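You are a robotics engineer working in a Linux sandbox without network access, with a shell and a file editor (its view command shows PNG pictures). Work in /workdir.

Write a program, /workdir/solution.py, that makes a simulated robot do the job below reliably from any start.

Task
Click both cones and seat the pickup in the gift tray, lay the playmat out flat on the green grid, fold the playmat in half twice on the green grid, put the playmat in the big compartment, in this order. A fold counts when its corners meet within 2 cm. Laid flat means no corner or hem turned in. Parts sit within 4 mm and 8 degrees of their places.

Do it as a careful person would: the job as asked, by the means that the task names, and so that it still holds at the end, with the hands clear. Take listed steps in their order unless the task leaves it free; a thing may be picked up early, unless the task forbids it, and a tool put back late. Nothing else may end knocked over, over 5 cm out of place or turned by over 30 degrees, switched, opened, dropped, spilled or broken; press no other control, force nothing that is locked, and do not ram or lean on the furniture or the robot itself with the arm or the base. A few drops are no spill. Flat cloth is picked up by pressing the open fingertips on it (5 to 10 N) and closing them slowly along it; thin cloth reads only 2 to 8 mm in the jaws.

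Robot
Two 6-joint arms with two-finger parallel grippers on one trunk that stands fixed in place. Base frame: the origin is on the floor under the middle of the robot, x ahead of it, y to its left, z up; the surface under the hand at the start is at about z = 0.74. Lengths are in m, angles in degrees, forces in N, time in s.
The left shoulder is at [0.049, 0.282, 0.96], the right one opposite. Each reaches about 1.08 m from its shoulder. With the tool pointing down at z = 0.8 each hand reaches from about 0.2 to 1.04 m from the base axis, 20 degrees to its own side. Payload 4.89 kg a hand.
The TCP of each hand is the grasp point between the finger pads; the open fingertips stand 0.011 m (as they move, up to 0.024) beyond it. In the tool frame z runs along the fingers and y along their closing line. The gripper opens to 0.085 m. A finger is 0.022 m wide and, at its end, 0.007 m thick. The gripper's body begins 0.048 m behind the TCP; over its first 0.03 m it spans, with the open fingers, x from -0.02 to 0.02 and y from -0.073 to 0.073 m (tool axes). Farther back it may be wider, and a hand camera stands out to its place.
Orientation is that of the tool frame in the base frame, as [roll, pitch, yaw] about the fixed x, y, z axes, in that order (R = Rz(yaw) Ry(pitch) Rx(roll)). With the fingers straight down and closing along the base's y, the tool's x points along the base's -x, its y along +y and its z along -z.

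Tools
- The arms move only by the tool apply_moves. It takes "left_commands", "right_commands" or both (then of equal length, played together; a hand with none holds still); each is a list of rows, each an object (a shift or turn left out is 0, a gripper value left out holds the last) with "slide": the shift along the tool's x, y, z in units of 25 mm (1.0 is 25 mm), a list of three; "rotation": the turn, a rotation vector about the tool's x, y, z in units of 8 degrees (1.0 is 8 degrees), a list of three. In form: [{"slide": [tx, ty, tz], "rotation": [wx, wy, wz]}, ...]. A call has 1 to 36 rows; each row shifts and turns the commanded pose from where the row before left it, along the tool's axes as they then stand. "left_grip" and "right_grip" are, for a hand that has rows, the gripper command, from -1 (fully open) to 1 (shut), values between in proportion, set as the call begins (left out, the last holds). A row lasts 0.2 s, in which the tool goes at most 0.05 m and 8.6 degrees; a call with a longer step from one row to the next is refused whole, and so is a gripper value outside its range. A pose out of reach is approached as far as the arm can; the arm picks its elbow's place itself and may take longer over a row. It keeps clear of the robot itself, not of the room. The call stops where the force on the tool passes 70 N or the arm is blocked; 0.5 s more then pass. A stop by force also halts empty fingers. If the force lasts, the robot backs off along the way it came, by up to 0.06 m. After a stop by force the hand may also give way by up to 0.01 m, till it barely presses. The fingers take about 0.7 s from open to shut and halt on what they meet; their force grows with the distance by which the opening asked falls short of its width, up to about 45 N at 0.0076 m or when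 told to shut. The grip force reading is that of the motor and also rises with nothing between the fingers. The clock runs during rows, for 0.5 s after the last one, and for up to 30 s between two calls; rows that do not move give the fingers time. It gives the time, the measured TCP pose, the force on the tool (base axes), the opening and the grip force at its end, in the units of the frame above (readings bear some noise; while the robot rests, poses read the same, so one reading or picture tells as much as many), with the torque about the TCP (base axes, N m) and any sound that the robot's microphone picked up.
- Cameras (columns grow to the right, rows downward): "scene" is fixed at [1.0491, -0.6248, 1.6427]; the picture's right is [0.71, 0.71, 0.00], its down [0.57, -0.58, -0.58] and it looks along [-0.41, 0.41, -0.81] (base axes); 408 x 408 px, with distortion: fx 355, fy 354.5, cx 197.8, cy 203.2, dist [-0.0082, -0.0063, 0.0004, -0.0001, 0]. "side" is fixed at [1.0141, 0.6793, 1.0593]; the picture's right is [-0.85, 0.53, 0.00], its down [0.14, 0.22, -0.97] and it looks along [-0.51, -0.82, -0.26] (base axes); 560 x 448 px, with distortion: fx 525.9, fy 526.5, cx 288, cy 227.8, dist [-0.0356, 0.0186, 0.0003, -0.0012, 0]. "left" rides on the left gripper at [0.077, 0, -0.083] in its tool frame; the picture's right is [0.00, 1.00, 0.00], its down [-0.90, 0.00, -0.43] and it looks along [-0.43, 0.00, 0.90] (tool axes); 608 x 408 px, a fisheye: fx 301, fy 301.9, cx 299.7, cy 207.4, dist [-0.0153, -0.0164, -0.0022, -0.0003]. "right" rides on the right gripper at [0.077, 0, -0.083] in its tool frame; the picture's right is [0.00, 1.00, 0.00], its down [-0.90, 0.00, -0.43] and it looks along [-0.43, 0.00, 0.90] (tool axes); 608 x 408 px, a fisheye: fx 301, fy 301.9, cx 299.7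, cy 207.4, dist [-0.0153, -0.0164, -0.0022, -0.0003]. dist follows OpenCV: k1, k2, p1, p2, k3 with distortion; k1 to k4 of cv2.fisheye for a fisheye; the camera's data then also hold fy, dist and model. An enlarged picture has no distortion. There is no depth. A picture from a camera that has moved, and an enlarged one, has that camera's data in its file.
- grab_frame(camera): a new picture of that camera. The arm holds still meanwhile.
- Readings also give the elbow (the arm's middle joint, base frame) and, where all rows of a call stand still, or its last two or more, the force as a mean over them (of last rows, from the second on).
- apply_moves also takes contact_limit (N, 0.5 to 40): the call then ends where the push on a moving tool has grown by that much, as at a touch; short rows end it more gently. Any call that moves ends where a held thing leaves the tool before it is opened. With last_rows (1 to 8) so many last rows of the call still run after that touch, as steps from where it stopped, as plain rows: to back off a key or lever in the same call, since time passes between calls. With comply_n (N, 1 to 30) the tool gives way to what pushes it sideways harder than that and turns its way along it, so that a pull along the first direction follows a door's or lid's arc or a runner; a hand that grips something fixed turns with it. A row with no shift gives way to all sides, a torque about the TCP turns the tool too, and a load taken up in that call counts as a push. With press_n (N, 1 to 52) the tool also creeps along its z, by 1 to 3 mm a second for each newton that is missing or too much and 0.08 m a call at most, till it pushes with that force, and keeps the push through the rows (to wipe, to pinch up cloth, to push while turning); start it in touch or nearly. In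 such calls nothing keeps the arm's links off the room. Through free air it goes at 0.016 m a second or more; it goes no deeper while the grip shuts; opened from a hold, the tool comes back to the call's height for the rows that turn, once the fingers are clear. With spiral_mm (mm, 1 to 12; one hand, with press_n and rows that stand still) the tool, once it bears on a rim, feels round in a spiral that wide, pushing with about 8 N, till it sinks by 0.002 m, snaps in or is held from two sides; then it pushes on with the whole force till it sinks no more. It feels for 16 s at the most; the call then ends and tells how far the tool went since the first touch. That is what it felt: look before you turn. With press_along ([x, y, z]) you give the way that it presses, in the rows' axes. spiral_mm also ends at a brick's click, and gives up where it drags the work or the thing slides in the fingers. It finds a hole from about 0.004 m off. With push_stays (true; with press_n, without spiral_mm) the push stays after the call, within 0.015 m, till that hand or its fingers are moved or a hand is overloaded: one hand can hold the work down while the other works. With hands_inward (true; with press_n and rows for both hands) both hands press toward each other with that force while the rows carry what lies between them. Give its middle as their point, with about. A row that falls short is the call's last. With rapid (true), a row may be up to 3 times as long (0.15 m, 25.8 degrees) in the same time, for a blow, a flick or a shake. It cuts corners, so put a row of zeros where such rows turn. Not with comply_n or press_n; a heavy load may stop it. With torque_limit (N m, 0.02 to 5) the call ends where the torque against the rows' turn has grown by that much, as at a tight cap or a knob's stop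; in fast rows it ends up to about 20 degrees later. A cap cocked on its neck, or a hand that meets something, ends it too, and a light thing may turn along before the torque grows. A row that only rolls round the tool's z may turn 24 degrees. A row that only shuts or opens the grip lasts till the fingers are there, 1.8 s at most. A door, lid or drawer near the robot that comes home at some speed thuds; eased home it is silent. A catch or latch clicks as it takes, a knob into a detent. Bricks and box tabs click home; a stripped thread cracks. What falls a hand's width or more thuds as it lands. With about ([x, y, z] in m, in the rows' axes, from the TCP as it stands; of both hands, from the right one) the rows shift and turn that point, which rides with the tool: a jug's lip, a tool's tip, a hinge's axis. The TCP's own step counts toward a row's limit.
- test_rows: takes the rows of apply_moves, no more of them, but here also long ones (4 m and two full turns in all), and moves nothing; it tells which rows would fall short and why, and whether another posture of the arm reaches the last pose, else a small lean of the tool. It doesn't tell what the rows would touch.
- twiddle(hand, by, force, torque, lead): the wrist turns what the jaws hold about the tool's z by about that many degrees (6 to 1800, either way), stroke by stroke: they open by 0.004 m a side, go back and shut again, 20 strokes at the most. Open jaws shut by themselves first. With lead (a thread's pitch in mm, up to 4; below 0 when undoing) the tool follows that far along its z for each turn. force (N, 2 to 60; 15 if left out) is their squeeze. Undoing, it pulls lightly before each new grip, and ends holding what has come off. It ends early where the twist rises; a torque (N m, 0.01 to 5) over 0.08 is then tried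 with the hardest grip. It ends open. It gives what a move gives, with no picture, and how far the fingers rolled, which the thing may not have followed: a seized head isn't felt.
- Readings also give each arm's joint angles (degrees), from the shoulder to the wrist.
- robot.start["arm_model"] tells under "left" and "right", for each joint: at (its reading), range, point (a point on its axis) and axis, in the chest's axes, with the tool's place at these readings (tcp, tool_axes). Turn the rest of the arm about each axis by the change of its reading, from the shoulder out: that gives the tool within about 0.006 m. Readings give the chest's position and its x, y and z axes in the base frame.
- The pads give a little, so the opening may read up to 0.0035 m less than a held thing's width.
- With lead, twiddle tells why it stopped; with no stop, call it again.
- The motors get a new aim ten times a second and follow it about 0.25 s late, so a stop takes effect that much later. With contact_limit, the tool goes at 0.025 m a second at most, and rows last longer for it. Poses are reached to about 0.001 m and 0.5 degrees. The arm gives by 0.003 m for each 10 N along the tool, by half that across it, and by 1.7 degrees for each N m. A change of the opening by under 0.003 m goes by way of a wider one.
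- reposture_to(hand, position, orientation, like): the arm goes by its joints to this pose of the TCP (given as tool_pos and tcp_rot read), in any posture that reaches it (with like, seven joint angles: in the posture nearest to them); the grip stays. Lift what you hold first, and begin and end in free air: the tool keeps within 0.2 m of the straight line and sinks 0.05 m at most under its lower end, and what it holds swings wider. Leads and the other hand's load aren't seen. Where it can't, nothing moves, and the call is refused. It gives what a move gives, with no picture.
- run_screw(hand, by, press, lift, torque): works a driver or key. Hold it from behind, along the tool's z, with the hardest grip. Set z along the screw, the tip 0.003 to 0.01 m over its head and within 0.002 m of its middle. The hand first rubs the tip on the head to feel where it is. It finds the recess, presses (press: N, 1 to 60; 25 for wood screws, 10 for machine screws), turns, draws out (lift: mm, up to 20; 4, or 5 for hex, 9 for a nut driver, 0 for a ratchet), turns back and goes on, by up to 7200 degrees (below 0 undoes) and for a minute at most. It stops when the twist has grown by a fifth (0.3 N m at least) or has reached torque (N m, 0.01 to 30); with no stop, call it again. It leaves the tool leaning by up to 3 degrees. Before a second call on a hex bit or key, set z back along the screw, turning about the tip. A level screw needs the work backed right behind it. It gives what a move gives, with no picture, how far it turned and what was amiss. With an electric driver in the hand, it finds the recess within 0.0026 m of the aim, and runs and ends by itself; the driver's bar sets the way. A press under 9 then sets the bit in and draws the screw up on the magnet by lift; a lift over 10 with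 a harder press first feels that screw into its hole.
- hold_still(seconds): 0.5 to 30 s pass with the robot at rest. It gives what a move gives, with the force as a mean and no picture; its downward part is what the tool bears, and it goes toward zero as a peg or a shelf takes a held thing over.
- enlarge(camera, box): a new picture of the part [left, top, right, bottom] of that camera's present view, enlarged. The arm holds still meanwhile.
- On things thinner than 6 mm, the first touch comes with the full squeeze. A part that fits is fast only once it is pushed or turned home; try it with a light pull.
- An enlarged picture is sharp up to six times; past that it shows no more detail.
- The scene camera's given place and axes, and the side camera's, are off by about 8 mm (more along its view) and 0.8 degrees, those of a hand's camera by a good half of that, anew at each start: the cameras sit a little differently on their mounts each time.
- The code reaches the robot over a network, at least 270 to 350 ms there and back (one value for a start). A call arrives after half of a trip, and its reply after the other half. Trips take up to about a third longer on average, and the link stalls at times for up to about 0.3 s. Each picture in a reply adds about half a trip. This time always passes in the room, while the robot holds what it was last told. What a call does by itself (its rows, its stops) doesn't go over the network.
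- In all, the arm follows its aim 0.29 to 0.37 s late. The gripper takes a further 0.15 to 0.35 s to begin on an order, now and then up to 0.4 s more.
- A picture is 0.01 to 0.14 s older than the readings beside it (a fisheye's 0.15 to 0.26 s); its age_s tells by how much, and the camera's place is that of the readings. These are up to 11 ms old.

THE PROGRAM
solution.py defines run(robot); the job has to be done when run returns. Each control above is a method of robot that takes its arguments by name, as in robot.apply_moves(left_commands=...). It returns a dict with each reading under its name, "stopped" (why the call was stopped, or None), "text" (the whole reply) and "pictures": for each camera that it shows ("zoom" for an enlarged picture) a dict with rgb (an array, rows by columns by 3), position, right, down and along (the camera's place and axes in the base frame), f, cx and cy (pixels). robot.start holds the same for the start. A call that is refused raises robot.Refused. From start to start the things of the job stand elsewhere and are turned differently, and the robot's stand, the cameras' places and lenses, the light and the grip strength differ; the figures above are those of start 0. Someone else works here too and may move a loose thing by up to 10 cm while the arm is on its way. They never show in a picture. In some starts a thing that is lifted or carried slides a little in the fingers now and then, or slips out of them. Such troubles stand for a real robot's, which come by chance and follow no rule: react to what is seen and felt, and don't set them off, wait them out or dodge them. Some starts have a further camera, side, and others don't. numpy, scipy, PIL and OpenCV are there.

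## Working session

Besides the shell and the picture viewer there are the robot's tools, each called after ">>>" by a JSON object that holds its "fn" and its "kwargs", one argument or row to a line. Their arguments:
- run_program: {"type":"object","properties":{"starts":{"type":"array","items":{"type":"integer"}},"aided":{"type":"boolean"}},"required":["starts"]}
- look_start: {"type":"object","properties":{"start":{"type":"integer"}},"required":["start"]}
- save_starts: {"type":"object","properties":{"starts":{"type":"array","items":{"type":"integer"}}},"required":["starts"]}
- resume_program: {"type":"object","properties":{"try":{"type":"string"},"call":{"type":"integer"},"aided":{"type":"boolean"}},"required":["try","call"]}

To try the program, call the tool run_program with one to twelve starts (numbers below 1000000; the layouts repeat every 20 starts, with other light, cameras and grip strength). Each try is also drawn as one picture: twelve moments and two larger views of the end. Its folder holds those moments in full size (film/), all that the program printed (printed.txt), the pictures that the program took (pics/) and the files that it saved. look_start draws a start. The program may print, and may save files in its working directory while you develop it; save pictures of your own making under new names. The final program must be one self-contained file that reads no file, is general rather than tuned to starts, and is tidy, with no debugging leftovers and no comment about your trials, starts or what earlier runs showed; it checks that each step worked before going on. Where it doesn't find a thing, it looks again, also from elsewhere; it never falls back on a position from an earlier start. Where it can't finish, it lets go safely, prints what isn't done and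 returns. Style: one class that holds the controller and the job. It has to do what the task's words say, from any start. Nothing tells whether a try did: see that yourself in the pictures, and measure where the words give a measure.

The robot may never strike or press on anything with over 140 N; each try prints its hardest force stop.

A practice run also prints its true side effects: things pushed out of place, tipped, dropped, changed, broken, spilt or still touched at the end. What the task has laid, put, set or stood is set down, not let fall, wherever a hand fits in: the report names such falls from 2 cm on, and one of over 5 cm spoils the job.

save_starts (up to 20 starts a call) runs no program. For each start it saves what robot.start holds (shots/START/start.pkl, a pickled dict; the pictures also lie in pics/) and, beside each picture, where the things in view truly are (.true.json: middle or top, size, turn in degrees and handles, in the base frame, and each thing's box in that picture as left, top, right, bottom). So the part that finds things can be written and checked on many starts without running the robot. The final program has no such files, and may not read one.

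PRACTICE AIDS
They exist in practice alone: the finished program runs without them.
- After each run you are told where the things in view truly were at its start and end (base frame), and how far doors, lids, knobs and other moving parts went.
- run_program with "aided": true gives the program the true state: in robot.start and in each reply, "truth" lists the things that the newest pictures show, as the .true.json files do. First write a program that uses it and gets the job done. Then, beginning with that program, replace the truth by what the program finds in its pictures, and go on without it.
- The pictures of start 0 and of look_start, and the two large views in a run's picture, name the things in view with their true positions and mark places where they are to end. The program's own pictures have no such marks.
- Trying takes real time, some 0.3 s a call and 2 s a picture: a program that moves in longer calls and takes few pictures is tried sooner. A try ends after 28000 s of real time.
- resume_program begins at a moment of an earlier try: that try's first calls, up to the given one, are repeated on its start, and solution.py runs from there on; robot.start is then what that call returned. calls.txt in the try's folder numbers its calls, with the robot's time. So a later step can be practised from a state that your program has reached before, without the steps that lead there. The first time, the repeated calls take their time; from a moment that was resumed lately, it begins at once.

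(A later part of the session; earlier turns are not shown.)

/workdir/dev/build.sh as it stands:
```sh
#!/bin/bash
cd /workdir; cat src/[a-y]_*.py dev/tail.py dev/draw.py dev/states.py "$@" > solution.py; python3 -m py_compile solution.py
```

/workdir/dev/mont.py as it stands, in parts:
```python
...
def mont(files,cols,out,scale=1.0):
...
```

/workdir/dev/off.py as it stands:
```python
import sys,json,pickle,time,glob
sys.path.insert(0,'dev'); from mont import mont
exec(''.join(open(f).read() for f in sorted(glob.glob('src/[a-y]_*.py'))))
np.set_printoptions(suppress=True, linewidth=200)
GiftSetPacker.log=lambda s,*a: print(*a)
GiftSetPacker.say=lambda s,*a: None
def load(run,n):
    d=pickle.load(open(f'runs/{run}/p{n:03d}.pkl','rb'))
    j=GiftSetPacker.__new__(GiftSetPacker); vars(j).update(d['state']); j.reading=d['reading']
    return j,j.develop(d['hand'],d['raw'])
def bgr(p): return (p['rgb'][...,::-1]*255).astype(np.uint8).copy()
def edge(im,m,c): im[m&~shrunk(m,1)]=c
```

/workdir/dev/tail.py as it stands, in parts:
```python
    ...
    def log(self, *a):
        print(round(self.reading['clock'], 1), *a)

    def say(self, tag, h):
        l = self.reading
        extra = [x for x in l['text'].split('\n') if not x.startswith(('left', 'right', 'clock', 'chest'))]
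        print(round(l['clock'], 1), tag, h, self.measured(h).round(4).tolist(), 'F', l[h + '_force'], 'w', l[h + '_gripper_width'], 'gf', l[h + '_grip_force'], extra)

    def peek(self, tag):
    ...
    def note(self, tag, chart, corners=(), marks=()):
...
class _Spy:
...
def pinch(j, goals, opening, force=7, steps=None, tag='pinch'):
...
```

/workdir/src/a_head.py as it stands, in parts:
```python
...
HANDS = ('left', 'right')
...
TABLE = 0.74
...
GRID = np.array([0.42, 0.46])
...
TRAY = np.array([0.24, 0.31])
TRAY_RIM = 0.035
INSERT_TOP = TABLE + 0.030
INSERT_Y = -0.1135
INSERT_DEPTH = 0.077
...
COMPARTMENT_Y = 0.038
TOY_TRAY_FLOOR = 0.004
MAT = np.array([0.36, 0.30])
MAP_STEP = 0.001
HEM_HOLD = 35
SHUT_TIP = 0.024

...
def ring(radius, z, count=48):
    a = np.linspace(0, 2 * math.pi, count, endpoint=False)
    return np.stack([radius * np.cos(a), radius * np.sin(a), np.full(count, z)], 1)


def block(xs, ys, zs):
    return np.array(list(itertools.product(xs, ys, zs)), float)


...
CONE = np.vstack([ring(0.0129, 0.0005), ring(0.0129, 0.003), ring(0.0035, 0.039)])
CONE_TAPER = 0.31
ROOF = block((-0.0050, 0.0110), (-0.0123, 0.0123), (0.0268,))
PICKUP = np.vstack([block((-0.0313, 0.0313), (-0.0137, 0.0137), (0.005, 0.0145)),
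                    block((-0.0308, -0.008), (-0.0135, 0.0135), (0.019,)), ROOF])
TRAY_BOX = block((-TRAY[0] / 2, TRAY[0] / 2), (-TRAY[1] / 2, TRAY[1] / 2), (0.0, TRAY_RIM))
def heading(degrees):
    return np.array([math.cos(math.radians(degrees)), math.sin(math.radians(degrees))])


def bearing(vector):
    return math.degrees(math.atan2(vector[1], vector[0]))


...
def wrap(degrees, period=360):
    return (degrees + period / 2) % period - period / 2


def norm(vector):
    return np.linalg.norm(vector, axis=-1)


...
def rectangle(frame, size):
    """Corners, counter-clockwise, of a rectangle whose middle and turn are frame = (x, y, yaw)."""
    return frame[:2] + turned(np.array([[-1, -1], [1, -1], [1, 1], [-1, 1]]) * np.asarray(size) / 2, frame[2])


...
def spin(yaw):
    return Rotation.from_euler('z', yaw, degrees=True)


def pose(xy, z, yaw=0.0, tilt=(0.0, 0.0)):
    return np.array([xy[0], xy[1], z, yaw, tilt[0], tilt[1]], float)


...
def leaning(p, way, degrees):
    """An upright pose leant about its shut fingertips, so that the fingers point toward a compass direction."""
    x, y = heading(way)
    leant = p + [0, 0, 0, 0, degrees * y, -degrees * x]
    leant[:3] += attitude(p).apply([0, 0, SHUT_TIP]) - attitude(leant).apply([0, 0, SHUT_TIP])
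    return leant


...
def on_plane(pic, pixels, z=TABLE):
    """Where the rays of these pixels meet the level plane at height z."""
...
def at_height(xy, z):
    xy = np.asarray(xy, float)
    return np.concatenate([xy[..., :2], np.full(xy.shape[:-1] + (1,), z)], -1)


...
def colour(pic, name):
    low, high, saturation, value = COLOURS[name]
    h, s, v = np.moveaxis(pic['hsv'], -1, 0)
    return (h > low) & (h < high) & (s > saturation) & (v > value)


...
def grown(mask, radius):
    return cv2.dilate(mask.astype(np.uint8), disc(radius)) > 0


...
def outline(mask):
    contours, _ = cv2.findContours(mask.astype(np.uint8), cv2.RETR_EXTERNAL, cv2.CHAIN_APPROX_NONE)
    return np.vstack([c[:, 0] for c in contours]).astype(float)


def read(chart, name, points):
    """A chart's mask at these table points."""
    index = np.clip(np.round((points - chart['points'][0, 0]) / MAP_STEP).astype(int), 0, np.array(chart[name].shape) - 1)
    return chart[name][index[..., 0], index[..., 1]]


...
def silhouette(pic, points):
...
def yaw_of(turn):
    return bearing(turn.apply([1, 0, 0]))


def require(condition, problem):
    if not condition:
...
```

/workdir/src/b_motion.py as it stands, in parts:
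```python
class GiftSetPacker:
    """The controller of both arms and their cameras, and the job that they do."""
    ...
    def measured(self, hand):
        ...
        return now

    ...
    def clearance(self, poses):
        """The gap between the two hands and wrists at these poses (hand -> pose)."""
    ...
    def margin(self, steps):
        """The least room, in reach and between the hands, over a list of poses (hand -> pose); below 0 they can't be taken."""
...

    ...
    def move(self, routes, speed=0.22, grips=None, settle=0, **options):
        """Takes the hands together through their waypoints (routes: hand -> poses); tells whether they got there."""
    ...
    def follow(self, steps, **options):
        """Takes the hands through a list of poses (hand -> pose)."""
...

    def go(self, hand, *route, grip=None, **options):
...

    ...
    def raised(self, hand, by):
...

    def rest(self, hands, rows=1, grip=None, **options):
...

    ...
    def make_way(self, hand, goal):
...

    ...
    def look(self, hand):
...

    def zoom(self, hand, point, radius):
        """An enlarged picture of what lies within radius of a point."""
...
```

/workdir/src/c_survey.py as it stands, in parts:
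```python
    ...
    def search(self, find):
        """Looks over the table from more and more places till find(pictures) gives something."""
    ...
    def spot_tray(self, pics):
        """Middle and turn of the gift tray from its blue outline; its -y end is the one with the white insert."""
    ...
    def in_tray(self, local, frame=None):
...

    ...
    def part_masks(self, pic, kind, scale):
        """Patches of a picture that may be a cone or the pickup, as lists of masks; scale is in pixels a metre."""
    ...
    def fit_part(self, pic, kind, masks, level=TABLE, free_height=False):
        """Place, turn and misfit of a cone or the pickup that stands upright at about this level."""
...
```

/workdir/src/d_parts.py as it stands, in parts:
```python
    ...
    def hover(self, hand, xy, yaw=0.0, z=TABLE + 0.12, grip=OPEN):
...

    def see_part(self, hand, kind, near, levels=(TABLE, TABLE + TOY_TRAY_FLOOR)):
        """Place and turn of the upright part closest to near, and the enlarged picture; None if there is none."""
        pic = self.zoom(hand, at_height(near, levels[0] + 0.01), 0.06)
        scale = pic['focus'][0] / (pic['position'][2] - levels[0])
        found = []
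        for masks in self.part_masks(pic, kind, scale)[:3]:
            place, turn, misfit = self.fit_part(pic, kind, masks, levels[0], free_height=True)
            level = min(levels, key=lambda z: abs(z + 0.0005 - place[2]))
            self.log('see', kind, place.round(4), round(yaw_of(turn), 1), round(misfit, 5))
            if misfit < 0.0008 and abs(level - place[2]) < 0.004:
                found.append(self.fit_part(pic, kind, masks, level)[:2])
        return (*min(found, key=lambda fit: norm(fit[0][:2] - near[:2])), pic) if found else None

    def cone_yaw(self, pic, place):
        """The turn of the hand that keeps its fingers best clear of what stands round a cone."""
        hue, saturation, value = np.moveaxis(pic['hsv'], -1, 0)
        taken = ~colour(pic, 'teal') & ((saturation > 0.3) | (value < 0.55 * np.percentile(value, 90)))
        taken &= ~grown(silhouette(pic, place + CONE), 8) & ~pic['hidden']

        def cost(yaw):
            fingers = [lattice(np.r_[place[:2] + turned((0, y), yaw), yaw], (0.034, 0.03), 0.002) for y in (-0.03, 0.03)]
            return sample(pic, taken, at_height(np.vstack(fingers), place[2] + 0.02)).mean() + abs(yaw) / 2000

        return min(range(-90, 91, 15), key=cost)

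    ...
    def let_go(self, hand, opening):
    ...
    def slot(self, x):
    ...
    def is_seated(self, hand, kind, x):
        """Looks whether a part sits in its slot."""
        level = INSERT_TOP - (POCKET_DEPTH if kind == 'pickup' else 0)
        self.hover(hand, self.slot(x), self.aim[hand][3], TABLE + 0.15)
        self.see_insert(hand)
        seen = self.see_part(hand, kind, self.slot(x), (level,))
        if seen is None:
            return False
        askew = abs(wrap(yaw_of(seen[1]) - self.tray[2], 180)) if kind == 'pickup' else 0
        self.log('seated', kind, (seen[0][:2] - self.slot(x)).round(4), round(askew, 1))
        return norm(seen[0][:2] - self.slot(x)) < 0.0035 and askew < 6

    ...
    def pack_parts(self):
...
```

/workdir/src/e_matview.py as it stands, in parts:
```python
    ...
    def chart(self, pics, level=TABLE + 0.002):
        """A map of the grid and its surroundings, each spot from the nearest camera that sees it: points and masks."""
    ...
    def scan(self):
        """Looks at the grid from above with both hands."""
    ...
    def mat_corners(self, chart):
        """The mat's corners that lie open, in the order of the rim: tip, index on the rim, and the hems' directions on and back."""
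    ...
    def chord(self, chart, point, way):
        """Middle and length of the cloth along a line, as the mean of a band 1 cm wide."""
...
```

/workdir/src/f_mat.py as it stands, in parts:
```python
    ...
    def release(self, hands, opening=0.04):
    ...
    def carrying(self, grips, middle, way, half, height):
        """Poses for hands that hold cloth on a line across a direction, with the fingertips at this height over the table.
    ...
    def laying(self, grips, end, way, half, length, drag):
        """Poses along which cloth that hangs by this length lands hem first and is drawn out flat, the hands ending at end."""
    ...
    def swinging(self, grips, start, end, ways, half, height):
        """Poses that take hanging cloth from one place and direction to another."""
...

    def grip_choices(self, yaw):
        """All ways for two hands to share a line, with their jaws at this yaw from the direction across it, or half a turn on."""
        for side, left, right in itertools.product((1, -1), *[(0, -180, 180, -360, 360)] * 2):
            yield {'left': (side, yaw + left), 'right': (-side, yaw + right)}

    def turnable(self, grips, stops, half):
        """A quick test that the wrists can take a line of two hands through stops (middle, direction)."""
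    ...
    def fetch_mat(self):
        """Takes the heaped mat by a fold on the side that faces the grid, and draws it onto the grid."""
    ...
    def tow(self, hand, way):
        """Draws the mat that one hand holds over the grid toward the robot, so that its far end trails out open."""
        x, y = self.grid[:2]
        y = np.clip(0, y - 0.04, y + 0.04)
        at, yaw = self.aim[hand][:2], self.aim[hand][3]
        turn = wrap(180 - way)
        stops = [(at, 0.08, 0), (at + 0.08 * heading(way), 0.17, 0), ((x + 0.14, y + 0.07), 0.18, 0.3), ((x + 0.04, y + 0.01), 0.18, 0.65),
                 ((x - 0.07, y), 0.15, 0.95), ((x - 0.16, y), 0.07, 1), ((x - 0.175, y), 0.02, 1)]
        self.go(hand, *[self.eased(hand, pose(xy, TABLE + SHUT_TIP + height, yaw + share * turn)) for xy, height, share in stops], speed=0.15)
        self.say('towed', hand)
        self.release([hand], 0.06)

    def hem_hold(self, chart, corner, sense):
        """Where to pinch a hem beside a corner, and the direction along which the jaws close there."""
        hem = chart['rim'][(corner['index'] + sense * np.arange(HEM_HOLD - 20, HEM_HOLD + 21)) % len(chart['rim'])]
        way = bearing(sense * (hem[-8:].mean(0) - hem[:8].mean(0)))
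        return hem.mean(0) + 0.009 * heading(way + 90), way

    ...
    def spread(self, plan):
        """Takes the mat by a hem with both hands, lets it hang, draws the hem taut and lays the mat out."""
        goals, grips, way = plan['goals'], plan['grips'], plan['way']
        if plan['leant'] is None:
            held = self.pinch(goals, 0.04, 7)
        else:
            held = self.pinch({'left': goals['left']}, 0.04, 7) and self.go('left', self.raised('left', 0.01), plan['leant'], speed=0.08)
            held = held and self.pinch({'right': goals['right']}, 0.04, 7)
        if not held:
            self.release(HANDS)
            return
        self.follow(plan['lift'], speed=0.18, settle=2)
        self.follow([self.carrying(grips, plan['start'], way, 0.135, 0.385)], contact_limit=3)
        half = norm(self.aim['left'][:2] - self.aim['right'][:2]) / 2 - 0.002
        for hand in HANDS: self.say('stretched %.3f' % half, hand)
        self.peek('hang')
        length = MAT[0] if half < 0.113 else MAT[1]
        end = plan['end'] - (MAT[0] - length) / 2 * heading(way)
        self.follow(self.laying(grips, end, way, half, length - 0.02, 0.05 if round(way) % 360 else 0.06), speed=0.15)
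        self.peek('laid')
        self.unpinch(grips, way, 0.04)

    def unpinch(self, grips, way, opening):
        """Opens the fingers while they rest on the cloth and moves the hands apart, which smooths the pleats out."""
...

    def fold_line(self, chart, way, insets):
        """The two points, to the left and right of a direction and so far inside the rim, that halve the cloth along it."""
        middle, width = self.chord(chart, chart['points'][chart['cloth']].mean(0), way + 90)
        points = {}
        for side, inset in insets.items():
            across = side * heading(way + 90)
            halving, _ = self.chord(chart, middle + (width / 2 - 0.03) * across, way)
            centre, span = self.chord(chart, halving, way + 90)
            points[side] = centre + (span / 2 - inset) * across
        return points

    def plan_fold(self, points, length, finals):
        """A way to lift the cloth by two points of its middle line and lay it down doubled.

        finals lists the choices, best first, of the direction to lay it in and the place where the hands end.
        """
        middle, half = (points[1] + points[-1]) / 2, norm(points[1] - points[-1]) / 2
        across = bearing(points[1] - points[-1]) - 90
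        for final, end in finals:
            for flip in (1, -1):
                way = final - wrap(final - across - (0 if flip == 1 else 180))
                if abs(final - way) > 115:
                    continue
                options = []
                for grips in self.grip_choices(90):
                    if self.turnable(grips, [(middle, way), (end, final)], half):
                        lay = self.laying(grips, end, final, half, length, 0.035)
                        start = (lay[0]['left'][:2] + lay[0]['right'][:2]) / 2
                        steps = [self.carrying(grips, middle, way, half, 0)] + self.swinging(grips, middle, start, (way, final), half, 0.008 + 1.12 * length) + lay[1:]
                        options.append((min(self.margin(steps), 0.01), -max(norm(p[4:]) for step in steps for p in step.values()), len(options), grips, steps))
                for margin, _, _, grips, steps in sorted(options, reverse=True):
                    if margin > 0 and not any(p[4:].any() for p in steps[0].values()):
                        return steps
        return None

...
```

View /workdir/view/m.png

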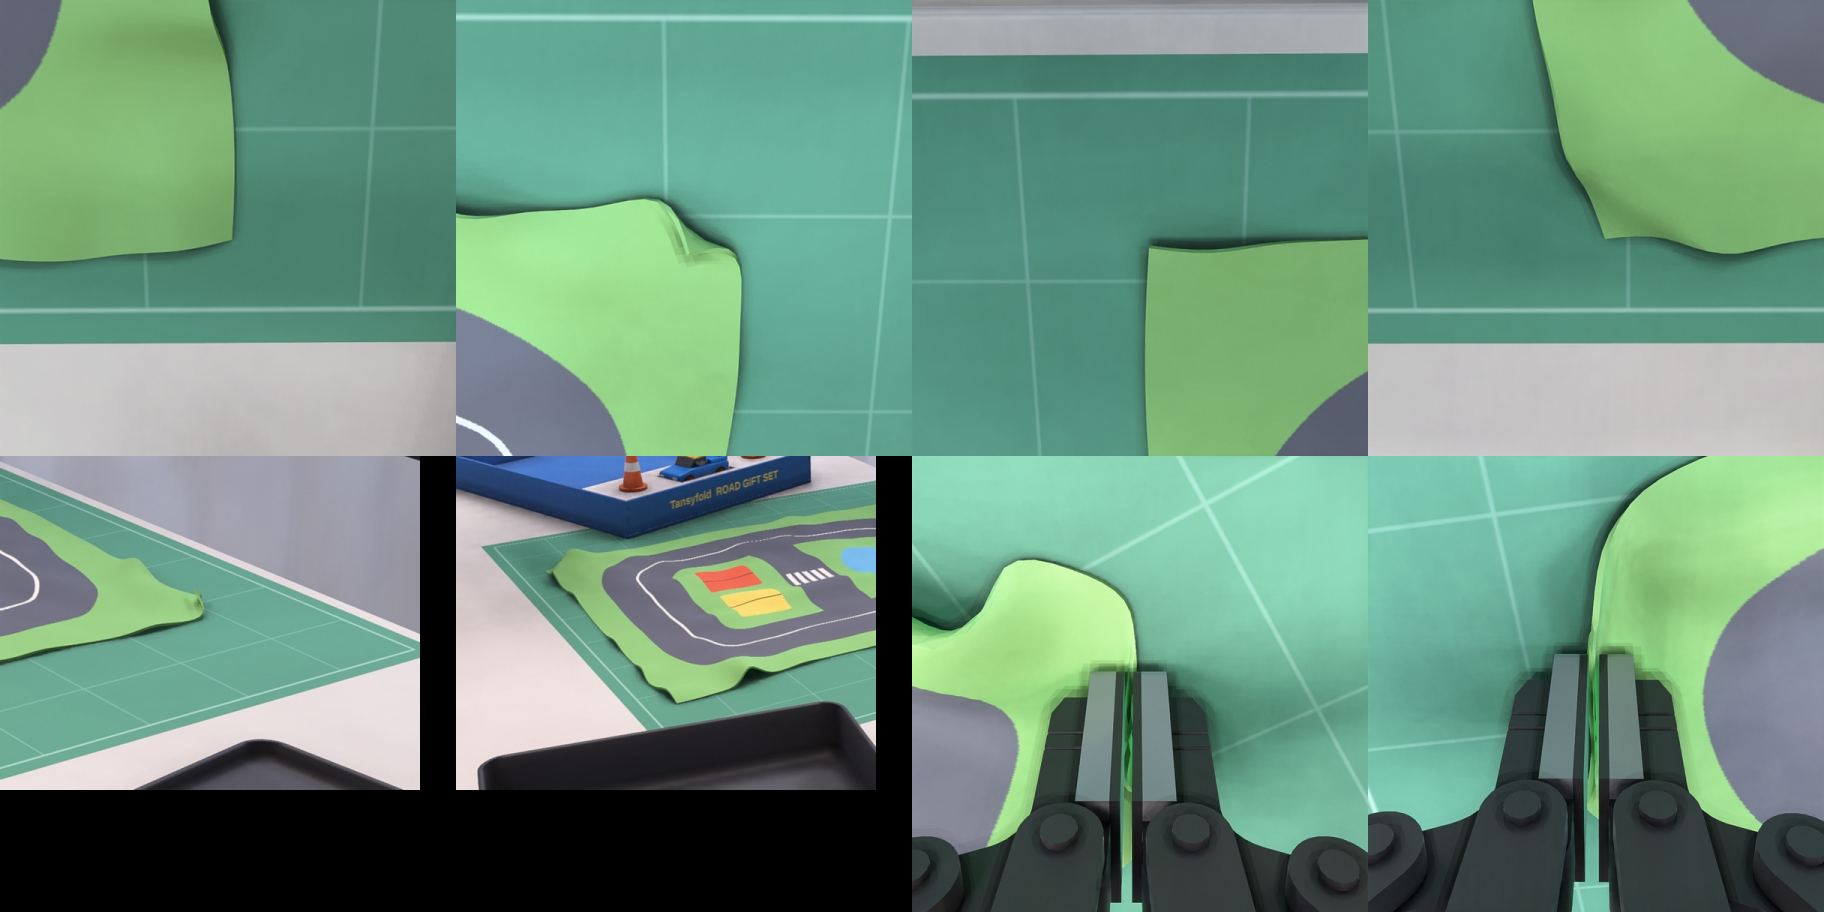

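```bash
cd /workdir; python3 - <<'E'
import re
p='src/d_parts.py'; s=open(p).read()
old=s[s.index("    def see_part("):s.index("    def cone_yaw(")]
new='''    def floor_under(self, pic, kind, place, turn):
        """The height on which a loose part stands: that of the black toy tray's floor if it is black all round, or the table's."""
        body = silhouette(pic, place + turn.apply(CONE if kind == 'cone' else PICKUP))
        around = grown(body, 24) & ~grown(body, 10) & ~pic['hidden']
        return TABLE + TOY_TRAY_FLOOR * bool(around.any() and np.percentile(pic['hsv'][around][:, 2], 65) < 0.33)

    def see_part(self, hand, kind, near, level=None):
        """Place and turn of the upright part closest to near, and the enlarged picture; None if there is none."""
        pic = self.zoom(hand, at_height(near, (level or TABLE) + 0.01), 0.06)
        scale = pic['focus'][0] / (pic['position'][2] - (level or TABLE))
        found = []
        for masks in self.part_masks(pic, kind, scale)[:3]:
            place, turn, misfit = self.fit_part(pic, kind, masks, level or TABLE, free_height=True)
            floor = level or self.floor_under(pic, kind, place, turn)
            self.log('see', kind, place.round(4), round(yaw_of(turn), 1), round(misfit, 5), floor)
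            if misfit < 0.0008 and abs(floor + 0.0005 - place[2]) < (0.004 if level else 0.007):
                found.append(self.fit_part(pic, kind, masks, floor)[:2])
        return (*min(found, key=lambda fit: norm(fit[0][:2] - near[:2])), pic) if found else None

'''
s=s.replace(old,new).replace("self.see_part(hand, kind, self.slot(x), (level,))","self.see_part(hand, kind, self.slot(x), level)")
open(p,'w').write(s)
E
cat > /tmp/t.py <<'E'
exec(open('dev/off.py').read())
for run in ['009_start0','009_start9','009_start12','009_start19','008_start7']:
    for f in sorted(glob.glob(f'runs/{run}/p*.pkl')):
        d=pickle.load(open(f,'rb'))
        if d['raw'].get('model')=='fisheye' or d['state']['grid'] is None: continue
        if d['reading'][d['hand']+'_gripper_width']<0.08 or abs(d['reading'][d['hand']+'_tool_pos'][2]-0.86)>0.005: continue
        j,pic=load(run,int(f[-7:-4]))
        for kind in ('cone','pickup'):
            for masks in j.part_masks(pic,kind,pic['focus'][0]/(pic['position'][2]-TABLE))[:1]:
                place,turn,mis=j.fit_part(pic,kind,masks,TABLE,True)
                if mis>0.001: continue
                body=silhouette(pic, place + turn.apply(CONE if kind == 'cone' else PICKUP))
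                around = grown(body, 24) & ~grown(body, 10) & ~pic['hidden']
                print(run,f[-7:-4],kind,place.round(4),np.percentile(pic['hsv'][around][:,2],[20,50,65,90]).round(2))
E
python3 /tmp/t.py
```

```text
009_start0 011 cone [0.4982 0.143  0.7395] [0.56 0.71 0.74 0.77]
009_start0 017 cone [ 0.6349 -0.0467  0.7398] [0.47 0.54 0.55 0.57]
009_start0 023 pickup [0.457  0.2466 0.7409] [0.64 0.76 0.79 0.86]
009_start0 024 pickup [0.4572 0.2467 0.7392] [0.57 0.63 0.66 0.72]
009_start0 027 pickup [0.4688 0.1578 0.7416] [0.56 0.65 0.74 0.82]
009_start0 028 pickup [0.4692 0.1575 0.74  ] [0.54 0.66 0.71 0.76]
009_start9 011 cone [ 0.4225 -0.0052  0.74  ] [0.58 0.61 0.62 0.64]
009_start9 017 cone [0.4237 0.3631 0.74  ] [0.83 0.86 0.89 0.91]
009_start9 023 pickup [0.5052 0.1511 0.7436] [0.42 0.52 0.56 0.66]
009_start9 033 pickup [ 0.5869 -0.0862  0.7435] [0.4  0.48 0.52 0.62]
009_start9 043 pickup [0.4782 0.042  0.7436] [0.44 0.51 0.53 0.61]
009_start9 053 pickup [ 0.5587 -0.1192  0.7436] [0.4  0.47 0.51 0.61]
009_start9 056 pickup [ 0.5593 -0.119   0.7436] [0.39 0.47 0.51 0.6 ]
009_start9 066 pickup [0.5863 0.041  0.7435] [0.4  0.47 0.5  0.6 ]
009_start9 069 pickup [0.587  0.0425 0.7432] [0.42 0.49 0.52 0.62]
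009_start9 072 pickup [0.5868 0.0438 0.7437] [0.43 0.49 0.53 0.63]
009_start12 011 cone [0.502  0.2094 0.74  ] [0.65 0.67 0.69 0.74]
009_start12 012 cone [0.5011 0.2094 0.7404] [0.62 0.64 0.65 0.7 ]
009_start12 018 cone [0.3776 0.1881 0.7397] [0.67 0.69 0.7  0.74]
009_start12 024 pickup [0.4025 0.3636 0.7422] [0.68 0.84 0.87 0.91]
009_start12 025 pickup [0.4037 0.3622 0.7394] [0.72 0.81 0.85 0.95]
009_start12 028 pickup [0.4089 0.2881 0.7418] [0.7  0.82 0.86 0.95]
009_start12 029 pickup [0.41   0.2867 0.7394] [0.68 0.76 0.81 0.89]
009_start19 011 cone [0.6705 0.2124 0.746 ] [0.25 0.3  0.33 0.37]
009_start19 017 cone [0.58   0.0648 0.74  ] [0.59 0.64 0.66 0.68]
009_start19 027 pickup [0.6676 0.294  0.7479] [0.22 0.32 0.37 0.38]
009_start19 028 pickup [0.6682 0.2924 0.7466] [0.25 0.27 0.29 0.32]
009_start19 030 pickup [ 0.7077 -0.1053  0.7406] [0.36 0.44 0.49 0.64]
```

```bash
cd /workdir; python3 - <<'E'
p='src/d_parts.py'; s=open(p).read()
s=s.replace("""        return TABLE + TOY_TRAY_FLOOR * bool(around.any() and np.percentile(pic['hsv'][around][:, 2], 65) < 0.33)""",
"""        black = (pic['hsv'][..., 2] < 0.45) & ~colour(pic, 'teal')
        return TABLE + TOY_TRAY_FLOOR * bool((black & around).sum() > 0.6 * around.sum())""")
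open(p,'w').write(s)
E
sed -i "s/np.percentile(pic\['hsv'\]\[around\]\[:,2\],\[20,50,65,90\]).round(2)/j.floor_under(pic,kind,place,turn),((pic['hsv'][..., 2] < 0.45) \& ~colour(pic, 'teal'))[around].mean().round(2)/" /tmp/t.py; python3 /tmp/t.py; grep -E "pickup|grasp|touch|held" runs/009_start9/printed.txt | tail -32 | cut -c1-170 | head -24
cat > /tmp/t2.py <<'E'
exec(open('dev/off.py').read())
ims=[]
for run,n in [('009_start9',23),('009_start9',33),('009_start0',24),('009_start19',28)]:
    j,pic=load(run,n)
    masks=j.part_masks(pic,'pickup',pic['focus'][0]/(pic['position'][2]-TABLE))[0]
    place,turn,mis=j.fit_part(pic,'pickup',masks,TABLE,True)
    im=bgr(pic); edge(im,masks[0],(0,0,255)); edge(im,masks[1],(0,0,255)); edge(im,silhouette(pic,place+turn.apply(PICKUP)),(255,255,255)); edge(im,silhouette(pic,place+turn.apply(ROOF)),(0,0,0))
    ims.append(im)
mont(ims,4,'view/m.png',0.8)
E
python3 /tmp/t2.py
```

```text
009_start0 011 cone [0.4982 0.143  0.7395] 0.74 0.0
009_start0 017 cone [ 0.6349 -0.0467  0.7398] 0.74 0.0
009_start0 023 pickup [0.457  0.2466 0.7409] 0.74 0.04
009_start0 024 pickup [0.4572 0.2467 0.7392] 0.74 0.0
009_start0 027 pickup [0.4688 0.1578 0.7416] 0.74 0.03
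009_start0 028 pickup [0.4692 0.1575 0.74  ] 0.74 0.0
009_start9 011 cone [ 0.4225 -0.0052  0.74  ] 0.74 0.0
009_start9 017 cone [0.4237 0.3631 0.74  ] 0.74 0.0
009_start9 023 pickup [0.5052 0.1511 0.7436] 0.74 0.01
009_start9 033 pickup [ 0.5869 -0.0862  0.7435] 0.74 0.0
009_start9 043 pickup [0.4782 0.042  0.7436] 0.74 0.0
009_start9 053 pickup [ 0.5587 -0.1192  0.7436] 0.74 0.0
009_start9 056 pickup [ 0.5593 -0.119   0.7436] 0.74 0.0
009_start9 066 pickup [0.5863 0.041  0.7435] 0.74 0.0
009_start9 069 pickup [0.587  0.0425 0.7432] 0.74 0.0
009_start9 072 pickup [0.5868 0.0438 0.7437] 0.74 0.0
009_start12 011 cone [0.502  0.2094 0.74  ] 0.74 0.0
009_start12 012 cone [0.5011 0.2094 0.7404] 0.74 0.0
009_start12 018 cone [0.3776 0.1881 0.7397] 0.74 0.0
009_start12 024 pickup [0.4025 0.3636 0.7422] 0.74 0.02
009_start12 025 pickup [0.4037 0.3622 0.7394] 0.74 0.0
009_start12 028 pickup [0.4089 0.2881 0.7418] 0.74 0.02
009_start12 029 pickup [0.41   0.2867 0.7394] 0.74 0.01
009_start19 011 cone [0.6705 0.2124 0.746 ] 0.744 1.0
009_start19 017 cone [0.58   0.0648 0.74  ] 0.74 0.0
009_start19 027 pickup [0.6676 0.294  0.7479] 0.744 1.0
009_start19 028 pickup [0.6682 0.2924 0.7466] 0.744 1.0
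009_start19 030 pickup [ 0.7077 -0.1053  0.7406] 0.74 0.01
252.3 see pickup [0.4782 0.042  0.7436] -179.5 0.00048
259.8 grasp right [0.4783, 0.0427, 0.7798, 0.5992, 0.2968, 0.3031] F [0.3, 0.2, 1.4] w 0.0266 gf 21.4 []
261.6 held [ 0.0001 -0.0009  0.0358] [0.0009 0.0011 0.0358] [-0.   2.1  0. ] 0.00073
269.9 held [0.0009 0.0011 0.0358] [-0.0001 -0.0016  0.0358] [-0.  -0.3  0. ] 0.00062
273.6 touch 0.0007 right [0.5282, -0.4275, 0.8051, -143.2003, 0.0996, -0.3001] F [0.1, 0.6, 0.3] w 0.0266 gf 22.2 ["stopped in row 4 (right hand): the force on the tool c
279.5 held [-0.0001 -0.0016  0.0358] [-0.0007 -0.0011  0.0357] [ 0.   1.5 -0. ] 0.00068
283.1 touch -0.0006 right [0.5263, -0.4278, 0.8063, -143.2126, 1.8359, -3.1224] F [-0.2, 0.3, -0.6] w 0.0266 gf 22.1 ["stopped in row 3 (right hand): the force on the too
289.0 held [-0.0007 -0.0011  0.0357] [-0.0012 -0.0009  0.0357] [-0.  2.  0.] 0.00074
296.1 touch 0.0031 right [0.5264, -0.4279, 0.8026, -142.8096, 3.1657, -4.502] F [0.7, 1.0, 1.0] w 0.0266 gf 21.6 ["stopped in row 5 (right hand): the force on the tool ch
311.6 spot pickup [  0.56   -0.12  179.512] 0.0016
318.6 see pickup [ 0.5587 -0.1192  0.7436] 179.4 0.00048
326.1 grasp right [0.5588, -0.1196, 0.7805, -0.8999, 0.0984, -0.1016] F [-0.4, 0.0, 1.0] w 0.0249 gf 22.6 []
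332.6 spot pickup [  0.561  -0.12  178.634] 0.0016
339.7 see pickup [ 0.5593 -0.119   0.7436] 178.3 0.00048
347.2 grasp right [0.5593, -0.1184, 0.7802, -1.9, 0.0, -0.0] F [0.4, 0.5, 2.4] w 0.025 gf 21.5 []
349.0 held [ 0.0001 -0.0007  0.0362] [-0.0003  0.0006  0.0362] [0.  0.8 0. ] 0.00077
357.0 held [-0.0003  0.0006  0.0362] [-0.001  -0.0009  0.0362] [-0.   1.2  0. ] 0.00079
361.1 touch 0.0037 right [0.5291, -0.4263, 0.8025, -143.3, -0.1604, -0.1195] F [0.6, -1.0, 0.0] w 0.025 gf 21.6 ["stopped in row 6 (right hand): the force on the tool cha
367.0 held [-0.001  -0.0009  0.0362] [-0.0012 -0.0006  0.0362] [-0.  -0.6  0. ] 0.00097
374.5 touch 0.0036 right [0.5284, -0.426, 0.8026, -143.2003, 0.0996, -0.3001] F [0.3, -0.8, 1.2] w 0.025 gf 21.7 ["stopped in row 5 (right hand): the force on the tool ch
380.4 held [-0.0012 -0.0006  0.0362] [-0.0007 -0.001   0.0362] [-0.   0.2  0. ] 0.00077
385.7 touch -0.0003 right [0.5282, -0.4267, 0.8065, -143.2003, -0.0996, 0.3001] F [0.5, -1.2, 0.2] w 0.025 gf 21.3 ["stopped in row 4 (right hand): the force on the tool 
401.4 spot pickup [  0.588   0.04  179.576] 0.0017
409.1 see pickup [0.5863 0.041  0.7435] -179.9 0.00048
```

View /workdir/view/m.png

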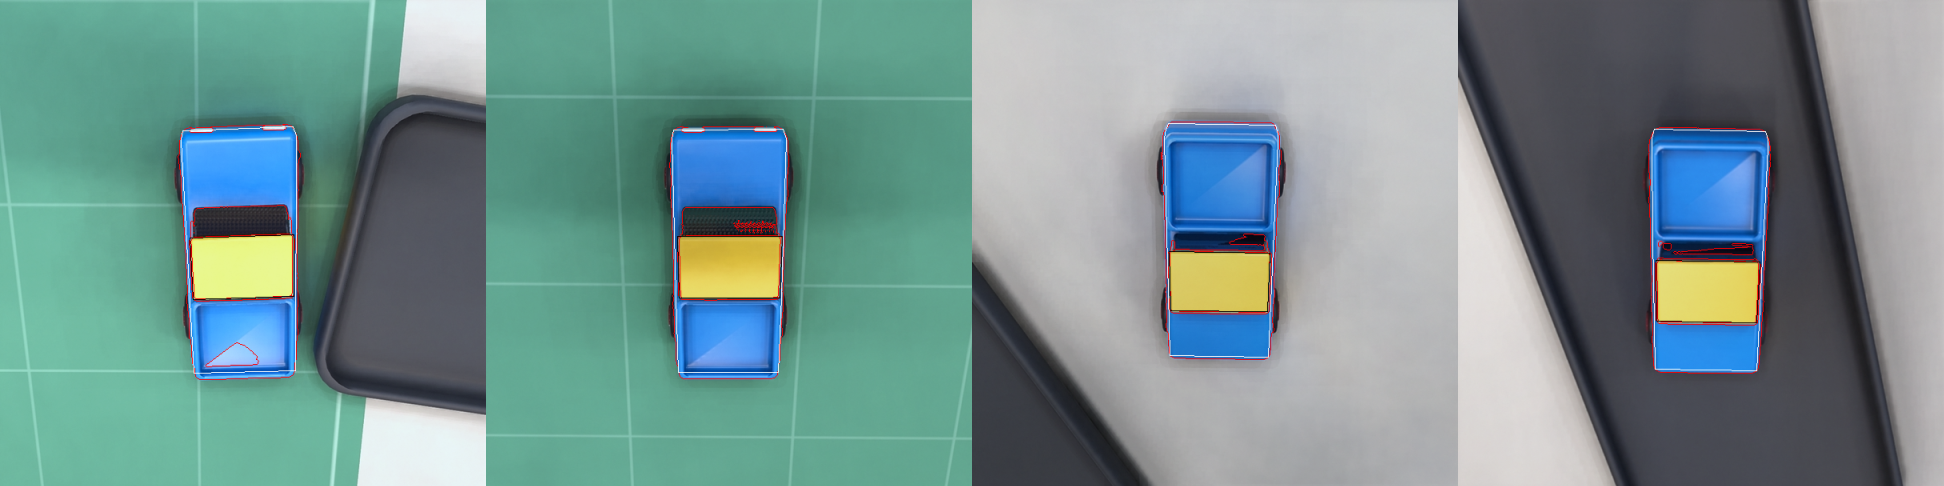

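```bash
cd /workdir; python3 - <<'E'
import json,glob
for s in range(20):
    seen=set()
    for f in sorted(glob.glob(f'shots/{s}/pics/*.true.json')):
        for t in json.load(open(f))['things']:
            if t['name'] in('mini pickup','traffic cone') and t['foot_top_z'][0]>0.7405: seen.add((t['name'],tuple(t['foot_top_z']),t['tilt']))
    if seen: print(s,seen)
E
cat > /tmp/t3.py <<'E'
exec(open('dev/off.py').read())
data=[]
for run,n in [('009_start9',23),('009_start9',33),('009_start9',43),('009_start0',23),('009_start0',24),('009_start0',27),('009_start0',28),('009_start12',24),('009_start12',25),('009_start12',28),('009_start12',29),('009_start19',30)]:
    j,pic=load(run,n)
    masks=j.part_masks(pic,'pickup',pic['focus'][0]/(pic['position'][2]-TABLE))[0]
    place,turn,mis=j.fit_part(pic,'pickup',masks,TABLE)
    ways=ring(1,0,72)[:,:2].T
    data.append((pic,[(on_plane(pic,outline(m),TABLE)@ways).max(0) for m in masks],np.r_[place[:2],yaw_of(turn)/1000]))
def model(q):
    roof=block((q[0],q[1]),(-q[2],q[2]),(0.0268,))
    return np.vstack([block((-q[3],q[3]),(-q[4],q[4]),(q[5],q[6])),block((-q[7],-0.008),(-q[8],q[8]),(q[9],)),roof]),roof
q0=np.array([-0.005,0.011,0.0123,0.0313,0.0137,0.005,0.0145,0.0308,0.0135,0.019])
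def res(x):
    q=x[:10]; out=[(q-q0)*300]
    for k,(pic,ext,_) in enumerate(data):
        f=x[10+3*k:13+3*k]; eye=pic['position']
        for pts,e in zip(model(q),ext):
            ray=spin(f[2]*1000).apply(pts)+[f[0],f[1],TABLE]-eye
            out.append((((eye[:2]+ray[:,:2]*((TABLE-eye[2])/ray[:,2:]))@ways).max(0)-e)*1000)
    return np.concatenate(out)
x0=np.r_[q0,np.concatenate([d[2] for d in data])]
print(np.abs(res(x0)).mean())
f=least_squares(res,x0,loss='soft_l1',f_scale=0.3,x_scale=0.001)
print(np.abs(f.fun).mean(),f.x[:10].round(4)); print(np.abs(f.fun[10:]).reshape(len(data),-1).mean(1).round(2)); print((f.x[10:]-x0[10:]).reshape(-1,3).round(4)*1000)
E
python3 /tmp/t3.py
```

```text
5 {('traffic cone', (0.744, 0.784), 0)}
18 {('traffic cone', (0.744, 0.784), 0)}
19 {('mini pickup', (0.744, 0.771), 0), ('traffic cone', (0.744, 0.784), 0)}
0.3946274561088205
0.19390038690480846 [-0.0054  0.0106  0.0121  0.0321  0.0137  0.0068  0.0128  0.0319  0.0129  0.0215]
[0.17 0.16 0.17 0.21 0.2  0.21 0.19 0.22 0.2  0.18 0.2  0.2 ]
[[-0.3 -0.   0.1]
 [-0.3 -0.  -0.3]
 [-0.3 -0.  -0.4]
 [ 0.1  0.4 -1.1]
 [ 0.1  0.3 -0.1]
 [ 0.1  0.3 -0.7]
 [ 0.2  0.4  0. ]
 [-0.3 -0.3  0.3]
 [-0.2 -0.3  0.1]
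 [-0.2 -0.3  0.2]
 [-0.2 -0.3  0. ]
 [ 0.4  0.  -0.1]]
```

```bash
cd /workdir; python3 - <<'E'
p='src/a_head.py'; s=open(p).read()
s=s.replace("ROOF = block((-0.0050, 0.0110), (-0.0123, 0.0123), (0.0268,))","ROOF = block((-0.0054, 0.0106), (-0.0121, 0.0121), (0.0268,))")
s=s.replace("""block((-0.0313, 0.0313), (-0.0137, 0.0137), (0.005, 0.0145)),
                    block((-0.0308, -0.008), (-0.0135, 0.0135), (0.019,)), ROOF])""","""block((-0.0321, 0.0321), (-0.0137, 0.0137), (0.006, 0.013)),
                    block((-0.0319, -0.008), (-0.0129, 0.0129), (0.0215,)), ROOF])""")
s=s.replace("HEM_HOLD = 35\n","CORNER_HOLD = 0.027\nCORNER_OPENING = 0.04\n").replace("TRAY_RIM = 0.035\n","TRAY_RIM = 0.035\nTRAY_WALL = 0.003\n")
open(p,'w').write(s)

p='src/f_mat.py'; s=open(p).read()
s=s.replace('''    def grip_choices(self, yaw):
        """All ways for two hands to share a line, with their jaws at this yaw from the direction across it, or half a turn on."""
        for side, left, right in itertools.product((1, -1), *[(0, -180, 180, -360, 360)] * 2):
            yield {'left': (side, yaw + left), 'right': (-side, yaw + right)}
''','''    def grip_choices(self, yaw):
        """All ways for two hands to share a line, with their jaws at mirrored yaws from the direction across it, or half a turn on."""
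        for side, left, right in itertools.product((1, -1), *[(0, -180, 180, -360, 360)] * 2):
            yield {'left': (side, side * yaw + left), 'right': (-side, -side * yaw + right)}
''')
s=s.replace("""        y = np.clip(0, y - 0.04, y + 0.04)
""","""        y -= 0.04
""")
a=s.index("    def hem_hold("); b=s.index("    def fold_line(")
s=s[:a]+'''    def corner_hold(self, corner):
        """Where to pinch a corner, and the direction along which the jaws close there."""
        first, second = corner['ways']
        inward = first + (second - first) % 360 / 2
        return corner['tip'] + CORNER_HOLD * heading(inward), inward

    def bed(self, way):
        """Where the middle of the open mat is to lie when it is laid in this direction."""
        return self.grid[:2] + ((0, -0.03) if way % 180 == 0 else (-0.03, -0.03))

    def plan_spread(self, chart):
        """The best way to take the mat by two open corners of one hem and lay it out; None if there is none."""
        corners, rim, plans = self.mat_corners(chart), chart['rim'], []
        for first, second in zip(corners, corners[1:] + corners[:1]):
            between = rim[(first['index'] + np.arange((second['index'] - first['index']) % len(rim))) % len(rim)]
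            if not 0.12 < len(between) * MAP_STEP < 0.40 or (read(chart, 'border', between) > 0.01).mean() < 0.7:
                continue
            holds = {-1: self.corner_hold(first), 1: self.corner_hold(second)}
            way = bearing(holds[1][0] - holds[-1][0]) - 90
            plans += [(abs(turn) + 40 * (abs(wrap(way + turn)) > 45), holds, way, way + turn)
                      for turn in wrap(np.array([0, 90, -90, 180]) - way) if abs(turn) < 125]
        for _, holds, way, final in sorted(plans, key=lambda plan: plan[0]):
            middle, half = (holds[1][0] + holds[-1][0]) / 2, 0.095
            end = self.bed(round(final)) + (MAT[0] / 2 - 0.03) * heading(final)
            options = []
            for grips in self.grip_choices(-45):
                goals = {hand: pose(holds[side][0], TABLE + SHUT_TIP, way + yaw + wrap(holds[side][1] - 90 - way - yaw, 180))
                         for hand, (side, yaw) in grips.items()}
                if not self.turnable(grips, [(middle, way), (end, final)], 0.12) or min(self.margin([{hand: p}]) for hand, p in goals.items()) < 0:
                    continue
                lay = self.laying(grips, end, final, 0.12, MAT[0] - 0.02, 0.05)
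                start = (lay[0]['left'][:2] + lay[0]['right'][:2]) / 2
                lift = [self.carrying(grips, middle, way, half, 0.08), self.carrying(grips, middle - 0.06 * heading(way), way, half, 0.24)]
                lift += self.swinging(grips, middle - 0.1 * heading(way), start, (way, final), half, 0.385)[1:]
                leant = leaning(goals['left'], bearing(goals['right'][:2] - goals['left'][:2]), 35) + [0, 0, 0.012, 0, 0, 0]
                together = self.clearance(goals) > 0.005
                if self.margin(lift + lay + ([] if together else [{'left': leant, 'right': goals['right']}])) > 0:
                    options.append({'goals': goals, 'leant': None if together else leant, 'grips': grips, 'lift': lift, 'start': start, 'end': end, 'way': final})
            if options:
                return min(options, key=lambda plan: (plan['leant'] is not None, sum(abs(p[3]) for p in plan['goals'].values())))
        return None

    def spread(self, plan):
        """Takes the mat by two corners, lets it hang, draws the hem taut and lays the mat out."""
        goals, grips, way = plan['goals'], plan['grips'], plan['way']
        if plan['leant'] is None:
            held = self.pinch(goals, CORNER_OPENING, 7)
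        else:
            held = self.pinch({'left': goals['left']}, CORNER_OPENING, 7) and self.go('left', self.raised('left', 0.01), plan['leant'], speed=0.08)
            held = held and self.pinch({'right': goals['right']}, CORNER_OPENING, 7)
        if not held:
            self.release(HANDS)
            return
        self.follow(plan['lift'], speed=0.18, settle=2)
        self.follow([self.carrying(grips, plan['start'], way, 0.175, 0.385)], contact_limit=3)
        half = norm(self.aim['left'][:2] - self.aim['right'][:2]) / 2 - 0.002
        for hand in HANDS: self.say('stretched %.3f' % half, hand)
        self.peek('hang')
        length = MAT[0] if half < 0.136 else MAT[1]
        end = plan['end'] - (MAT[0] - length) / 2 * heading(way)
        self.follow(self.laying(grips, end, way, half, length - 0.02, 0.05), speed=0.15)
        self.peek('laid')
        self.unpinch({hand: way + 45 * side for hand, (side, _) in grips.items()}, CORNER_OPENING)

    def unpinch(self, ways, opening):
        """Opens the fingers while they rest on the cloth and slides each hand in its direction, which smooths the pleats out."""
        self.move({hand: [self.raised(hand, -0.006)] for hand in ways}, speed=0.04, press_n=V['press'], settle=1)
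        self.rest(ways, grip=opening, press_n=V['press'])
        self.peek('opened')
        self.move({hand: [self.aim[hand] + np.r_[0.45 * opening * heading(way), 0, 0, 0, 0]] for hand, way in ways.items()},
                  speed=0.04, press_n=V['press'])
        for hand in ways: self.say('smoothed', hand)
        self.move({hand: [self.raised(hand, 0.07)] for hand in ways}, speed=0.15)

'''+s[b:]
s=s.replace("for grips in self.grip_choices(90):","for grips in self.grip_choices(90):")
s+='''
    # ------------------------------------------------------------ the gift tray

    def slide_tray(self, by):
        """Clamps a wall of the big compartment and slides the gift tray over the table."""
        hand = 'right'
        for attempt in range(3):
            walls = [((0, (TRAY[1] - TRAY_WALL) / 2), 0), *[((side * (TRAY[0] - TRAY_WALL) / 2, COMPARTMENT_Y), 90) for side in (1, -1)]]
            local, turn = min(walls, key=lambda wall: abs(wrap(self.tray[2] + wall[1], 180)) + 100 * self.in_tray(wall[0])[1])
            goal = pose(self.in_tray(local), TABLE + 0.018 + SHUT_TIP, wrap(self.tray[2] + turn, 180))
            self.hover(hand, goal, goal[3], TABLE + 0.085, 0.03)
            self.go(hand, goal, contact_limit=4, settle=1)
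            if not self.reading['stopped']:
                self.rest([hand], grip=0)
                self.say('wall', hand)
                if self.holds([hand]):
                    before = self.measured(hand)
                    self.go(hand, before + np.r_[by, 0, 0, 0, 0], speed=0.1, settle=2)
                    self.say('slid', hand)
                    self.tray[:2] += self.measured(hand)[:2] - before[:2]
                    self.let_go(hand, 0.025)
                    return
            self.let_go(hand, 0.03)
            self.renew_tray()
        require(False, 'the gift tray could not be slid')

    def renew_tray(self):
        """Looks again where the gift tray stands."""
        self.hover('right', self.tray[:2] - [0.04, 0], 0, TABLE + 0.3)
        frame = self.spot_tray([self.look('right')])
        self.tray = self.search(self.spot_tray) if frame is None else frame
        require(self.tray is not None, 'the gift tray was not found')

    def clear_grid(self):
        """Slides the gift tray off the grid if it stands in the playmat's way."""
        overlap = rectangle(self.tray, TRAY)[:, 1].max() - (self.grid[1] - GRID[1] / 2)
        if overlap > 0.015:
            self.slide_tray((0, -overlap - 0.015))

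    def stow(self, chart, way):
        """Takes the folded mat by the fold that faces this direction and lays it in the big compartment."""
        hand = 'right'
        middle, _ = self.chord(chart, chart['points'][chart['cloth']].mean(0), way + 90)
        middle, length = self.chord(chart, middle, way)
        at, centre = middle + (length / 2 - 0.019) * heading(way), self.in_tray((0, COMPARTMENT_Y))
        plans = []
        for final, yaw in itertools.product(way + wrap(self.tray[2] - way, 90) + np.array([0, -90, 90]), (90, -90, 270, -270)):
            grips = {hand: (0, yaw)}
            lay = self.laying(grips, centre + (length / 2 - 0.012) * heading(final), final, 0, length - 0.02, 0.01)
            lay = [{hand: step[hand] + [0, 0, 0.006, 0, 0, 0]} for step in lay]
            start = lay[0][hand][:2]
            steps = [self.carrying(grips, at, way, 0, 0), self.carrying(grips, at - 0.02 * heading(way), way, 0, 0.08)]
            steps += self.swinging(grips, middle, start, (way, final), 0, 0.215) + lay
            if self.margin(steps) > 0 and not steps[0][hand][4:].any():
                plans.append((abs(final - way) + abs(steps[0][hand][3]) / 4, len(plans), steps))
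        require(plans, 'the folded playmat lies out of reach')
        steps = min(plans)[2]
        self.make_way(hand, steps[0][hand])
        require(self.pinch(steps[0], 0.05, 10), 'no hold')
        self.follow(steps[1:-4], speed=0.13)
        self.peek('carried')
        self.follow(steps[-4:], speed=0.1)
        self.release([hand], 0.035)
'''
s=s.replace("""        self.peek('laid')
        self.release(HANDS)
""","""        self.peek('laid')
        self.release(HANDS)
        return bearing(sum(steps[-1][hand][:2] - steps[-3][hand][:2] for hand in HANDS))
""")
open(p,'w').write(s)
E
cat >> dev/tail.py <<'E'

V = {'press': 3}
import os as _os, time as _time
def save_state(j, name):
    _pk.dump({k: v for k, v in vars(j).items() if k not in ('robot', 'reading', 'room')}, open(f'state_{name}.pkl', 'wb'))
    print('STATE', name, 'call', j.robot.n, 'clock', j.reading['clock'], 'wall', round(_time.time() - _t0))
_t0 = _time.time()
E
cat > dev/e25.py <<'E'
def run(robot):
    print('cwd', _os.getcwd(), _os.path.exists('/workdir/runs'), _time.ctime(), _os.cpu_count())
    j = GiftSetPacker(_Spy(robot))
    j.pack_parts()
    save_state(j, 'rigid')
    j.home = j.tray.copy()
    j.clear_grid()
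    save_state(j, 'clear')
    j.fetch_mat()
    save_state(j, 'towed')
    ch = j.scan()
    j.note('scan', ch, j.mat_corners(ch))
    print(j.plan_spread(ch))
    print(_time.ctime())
E
dev/build.sh dev/e25.py
```

```text
(no output)
```

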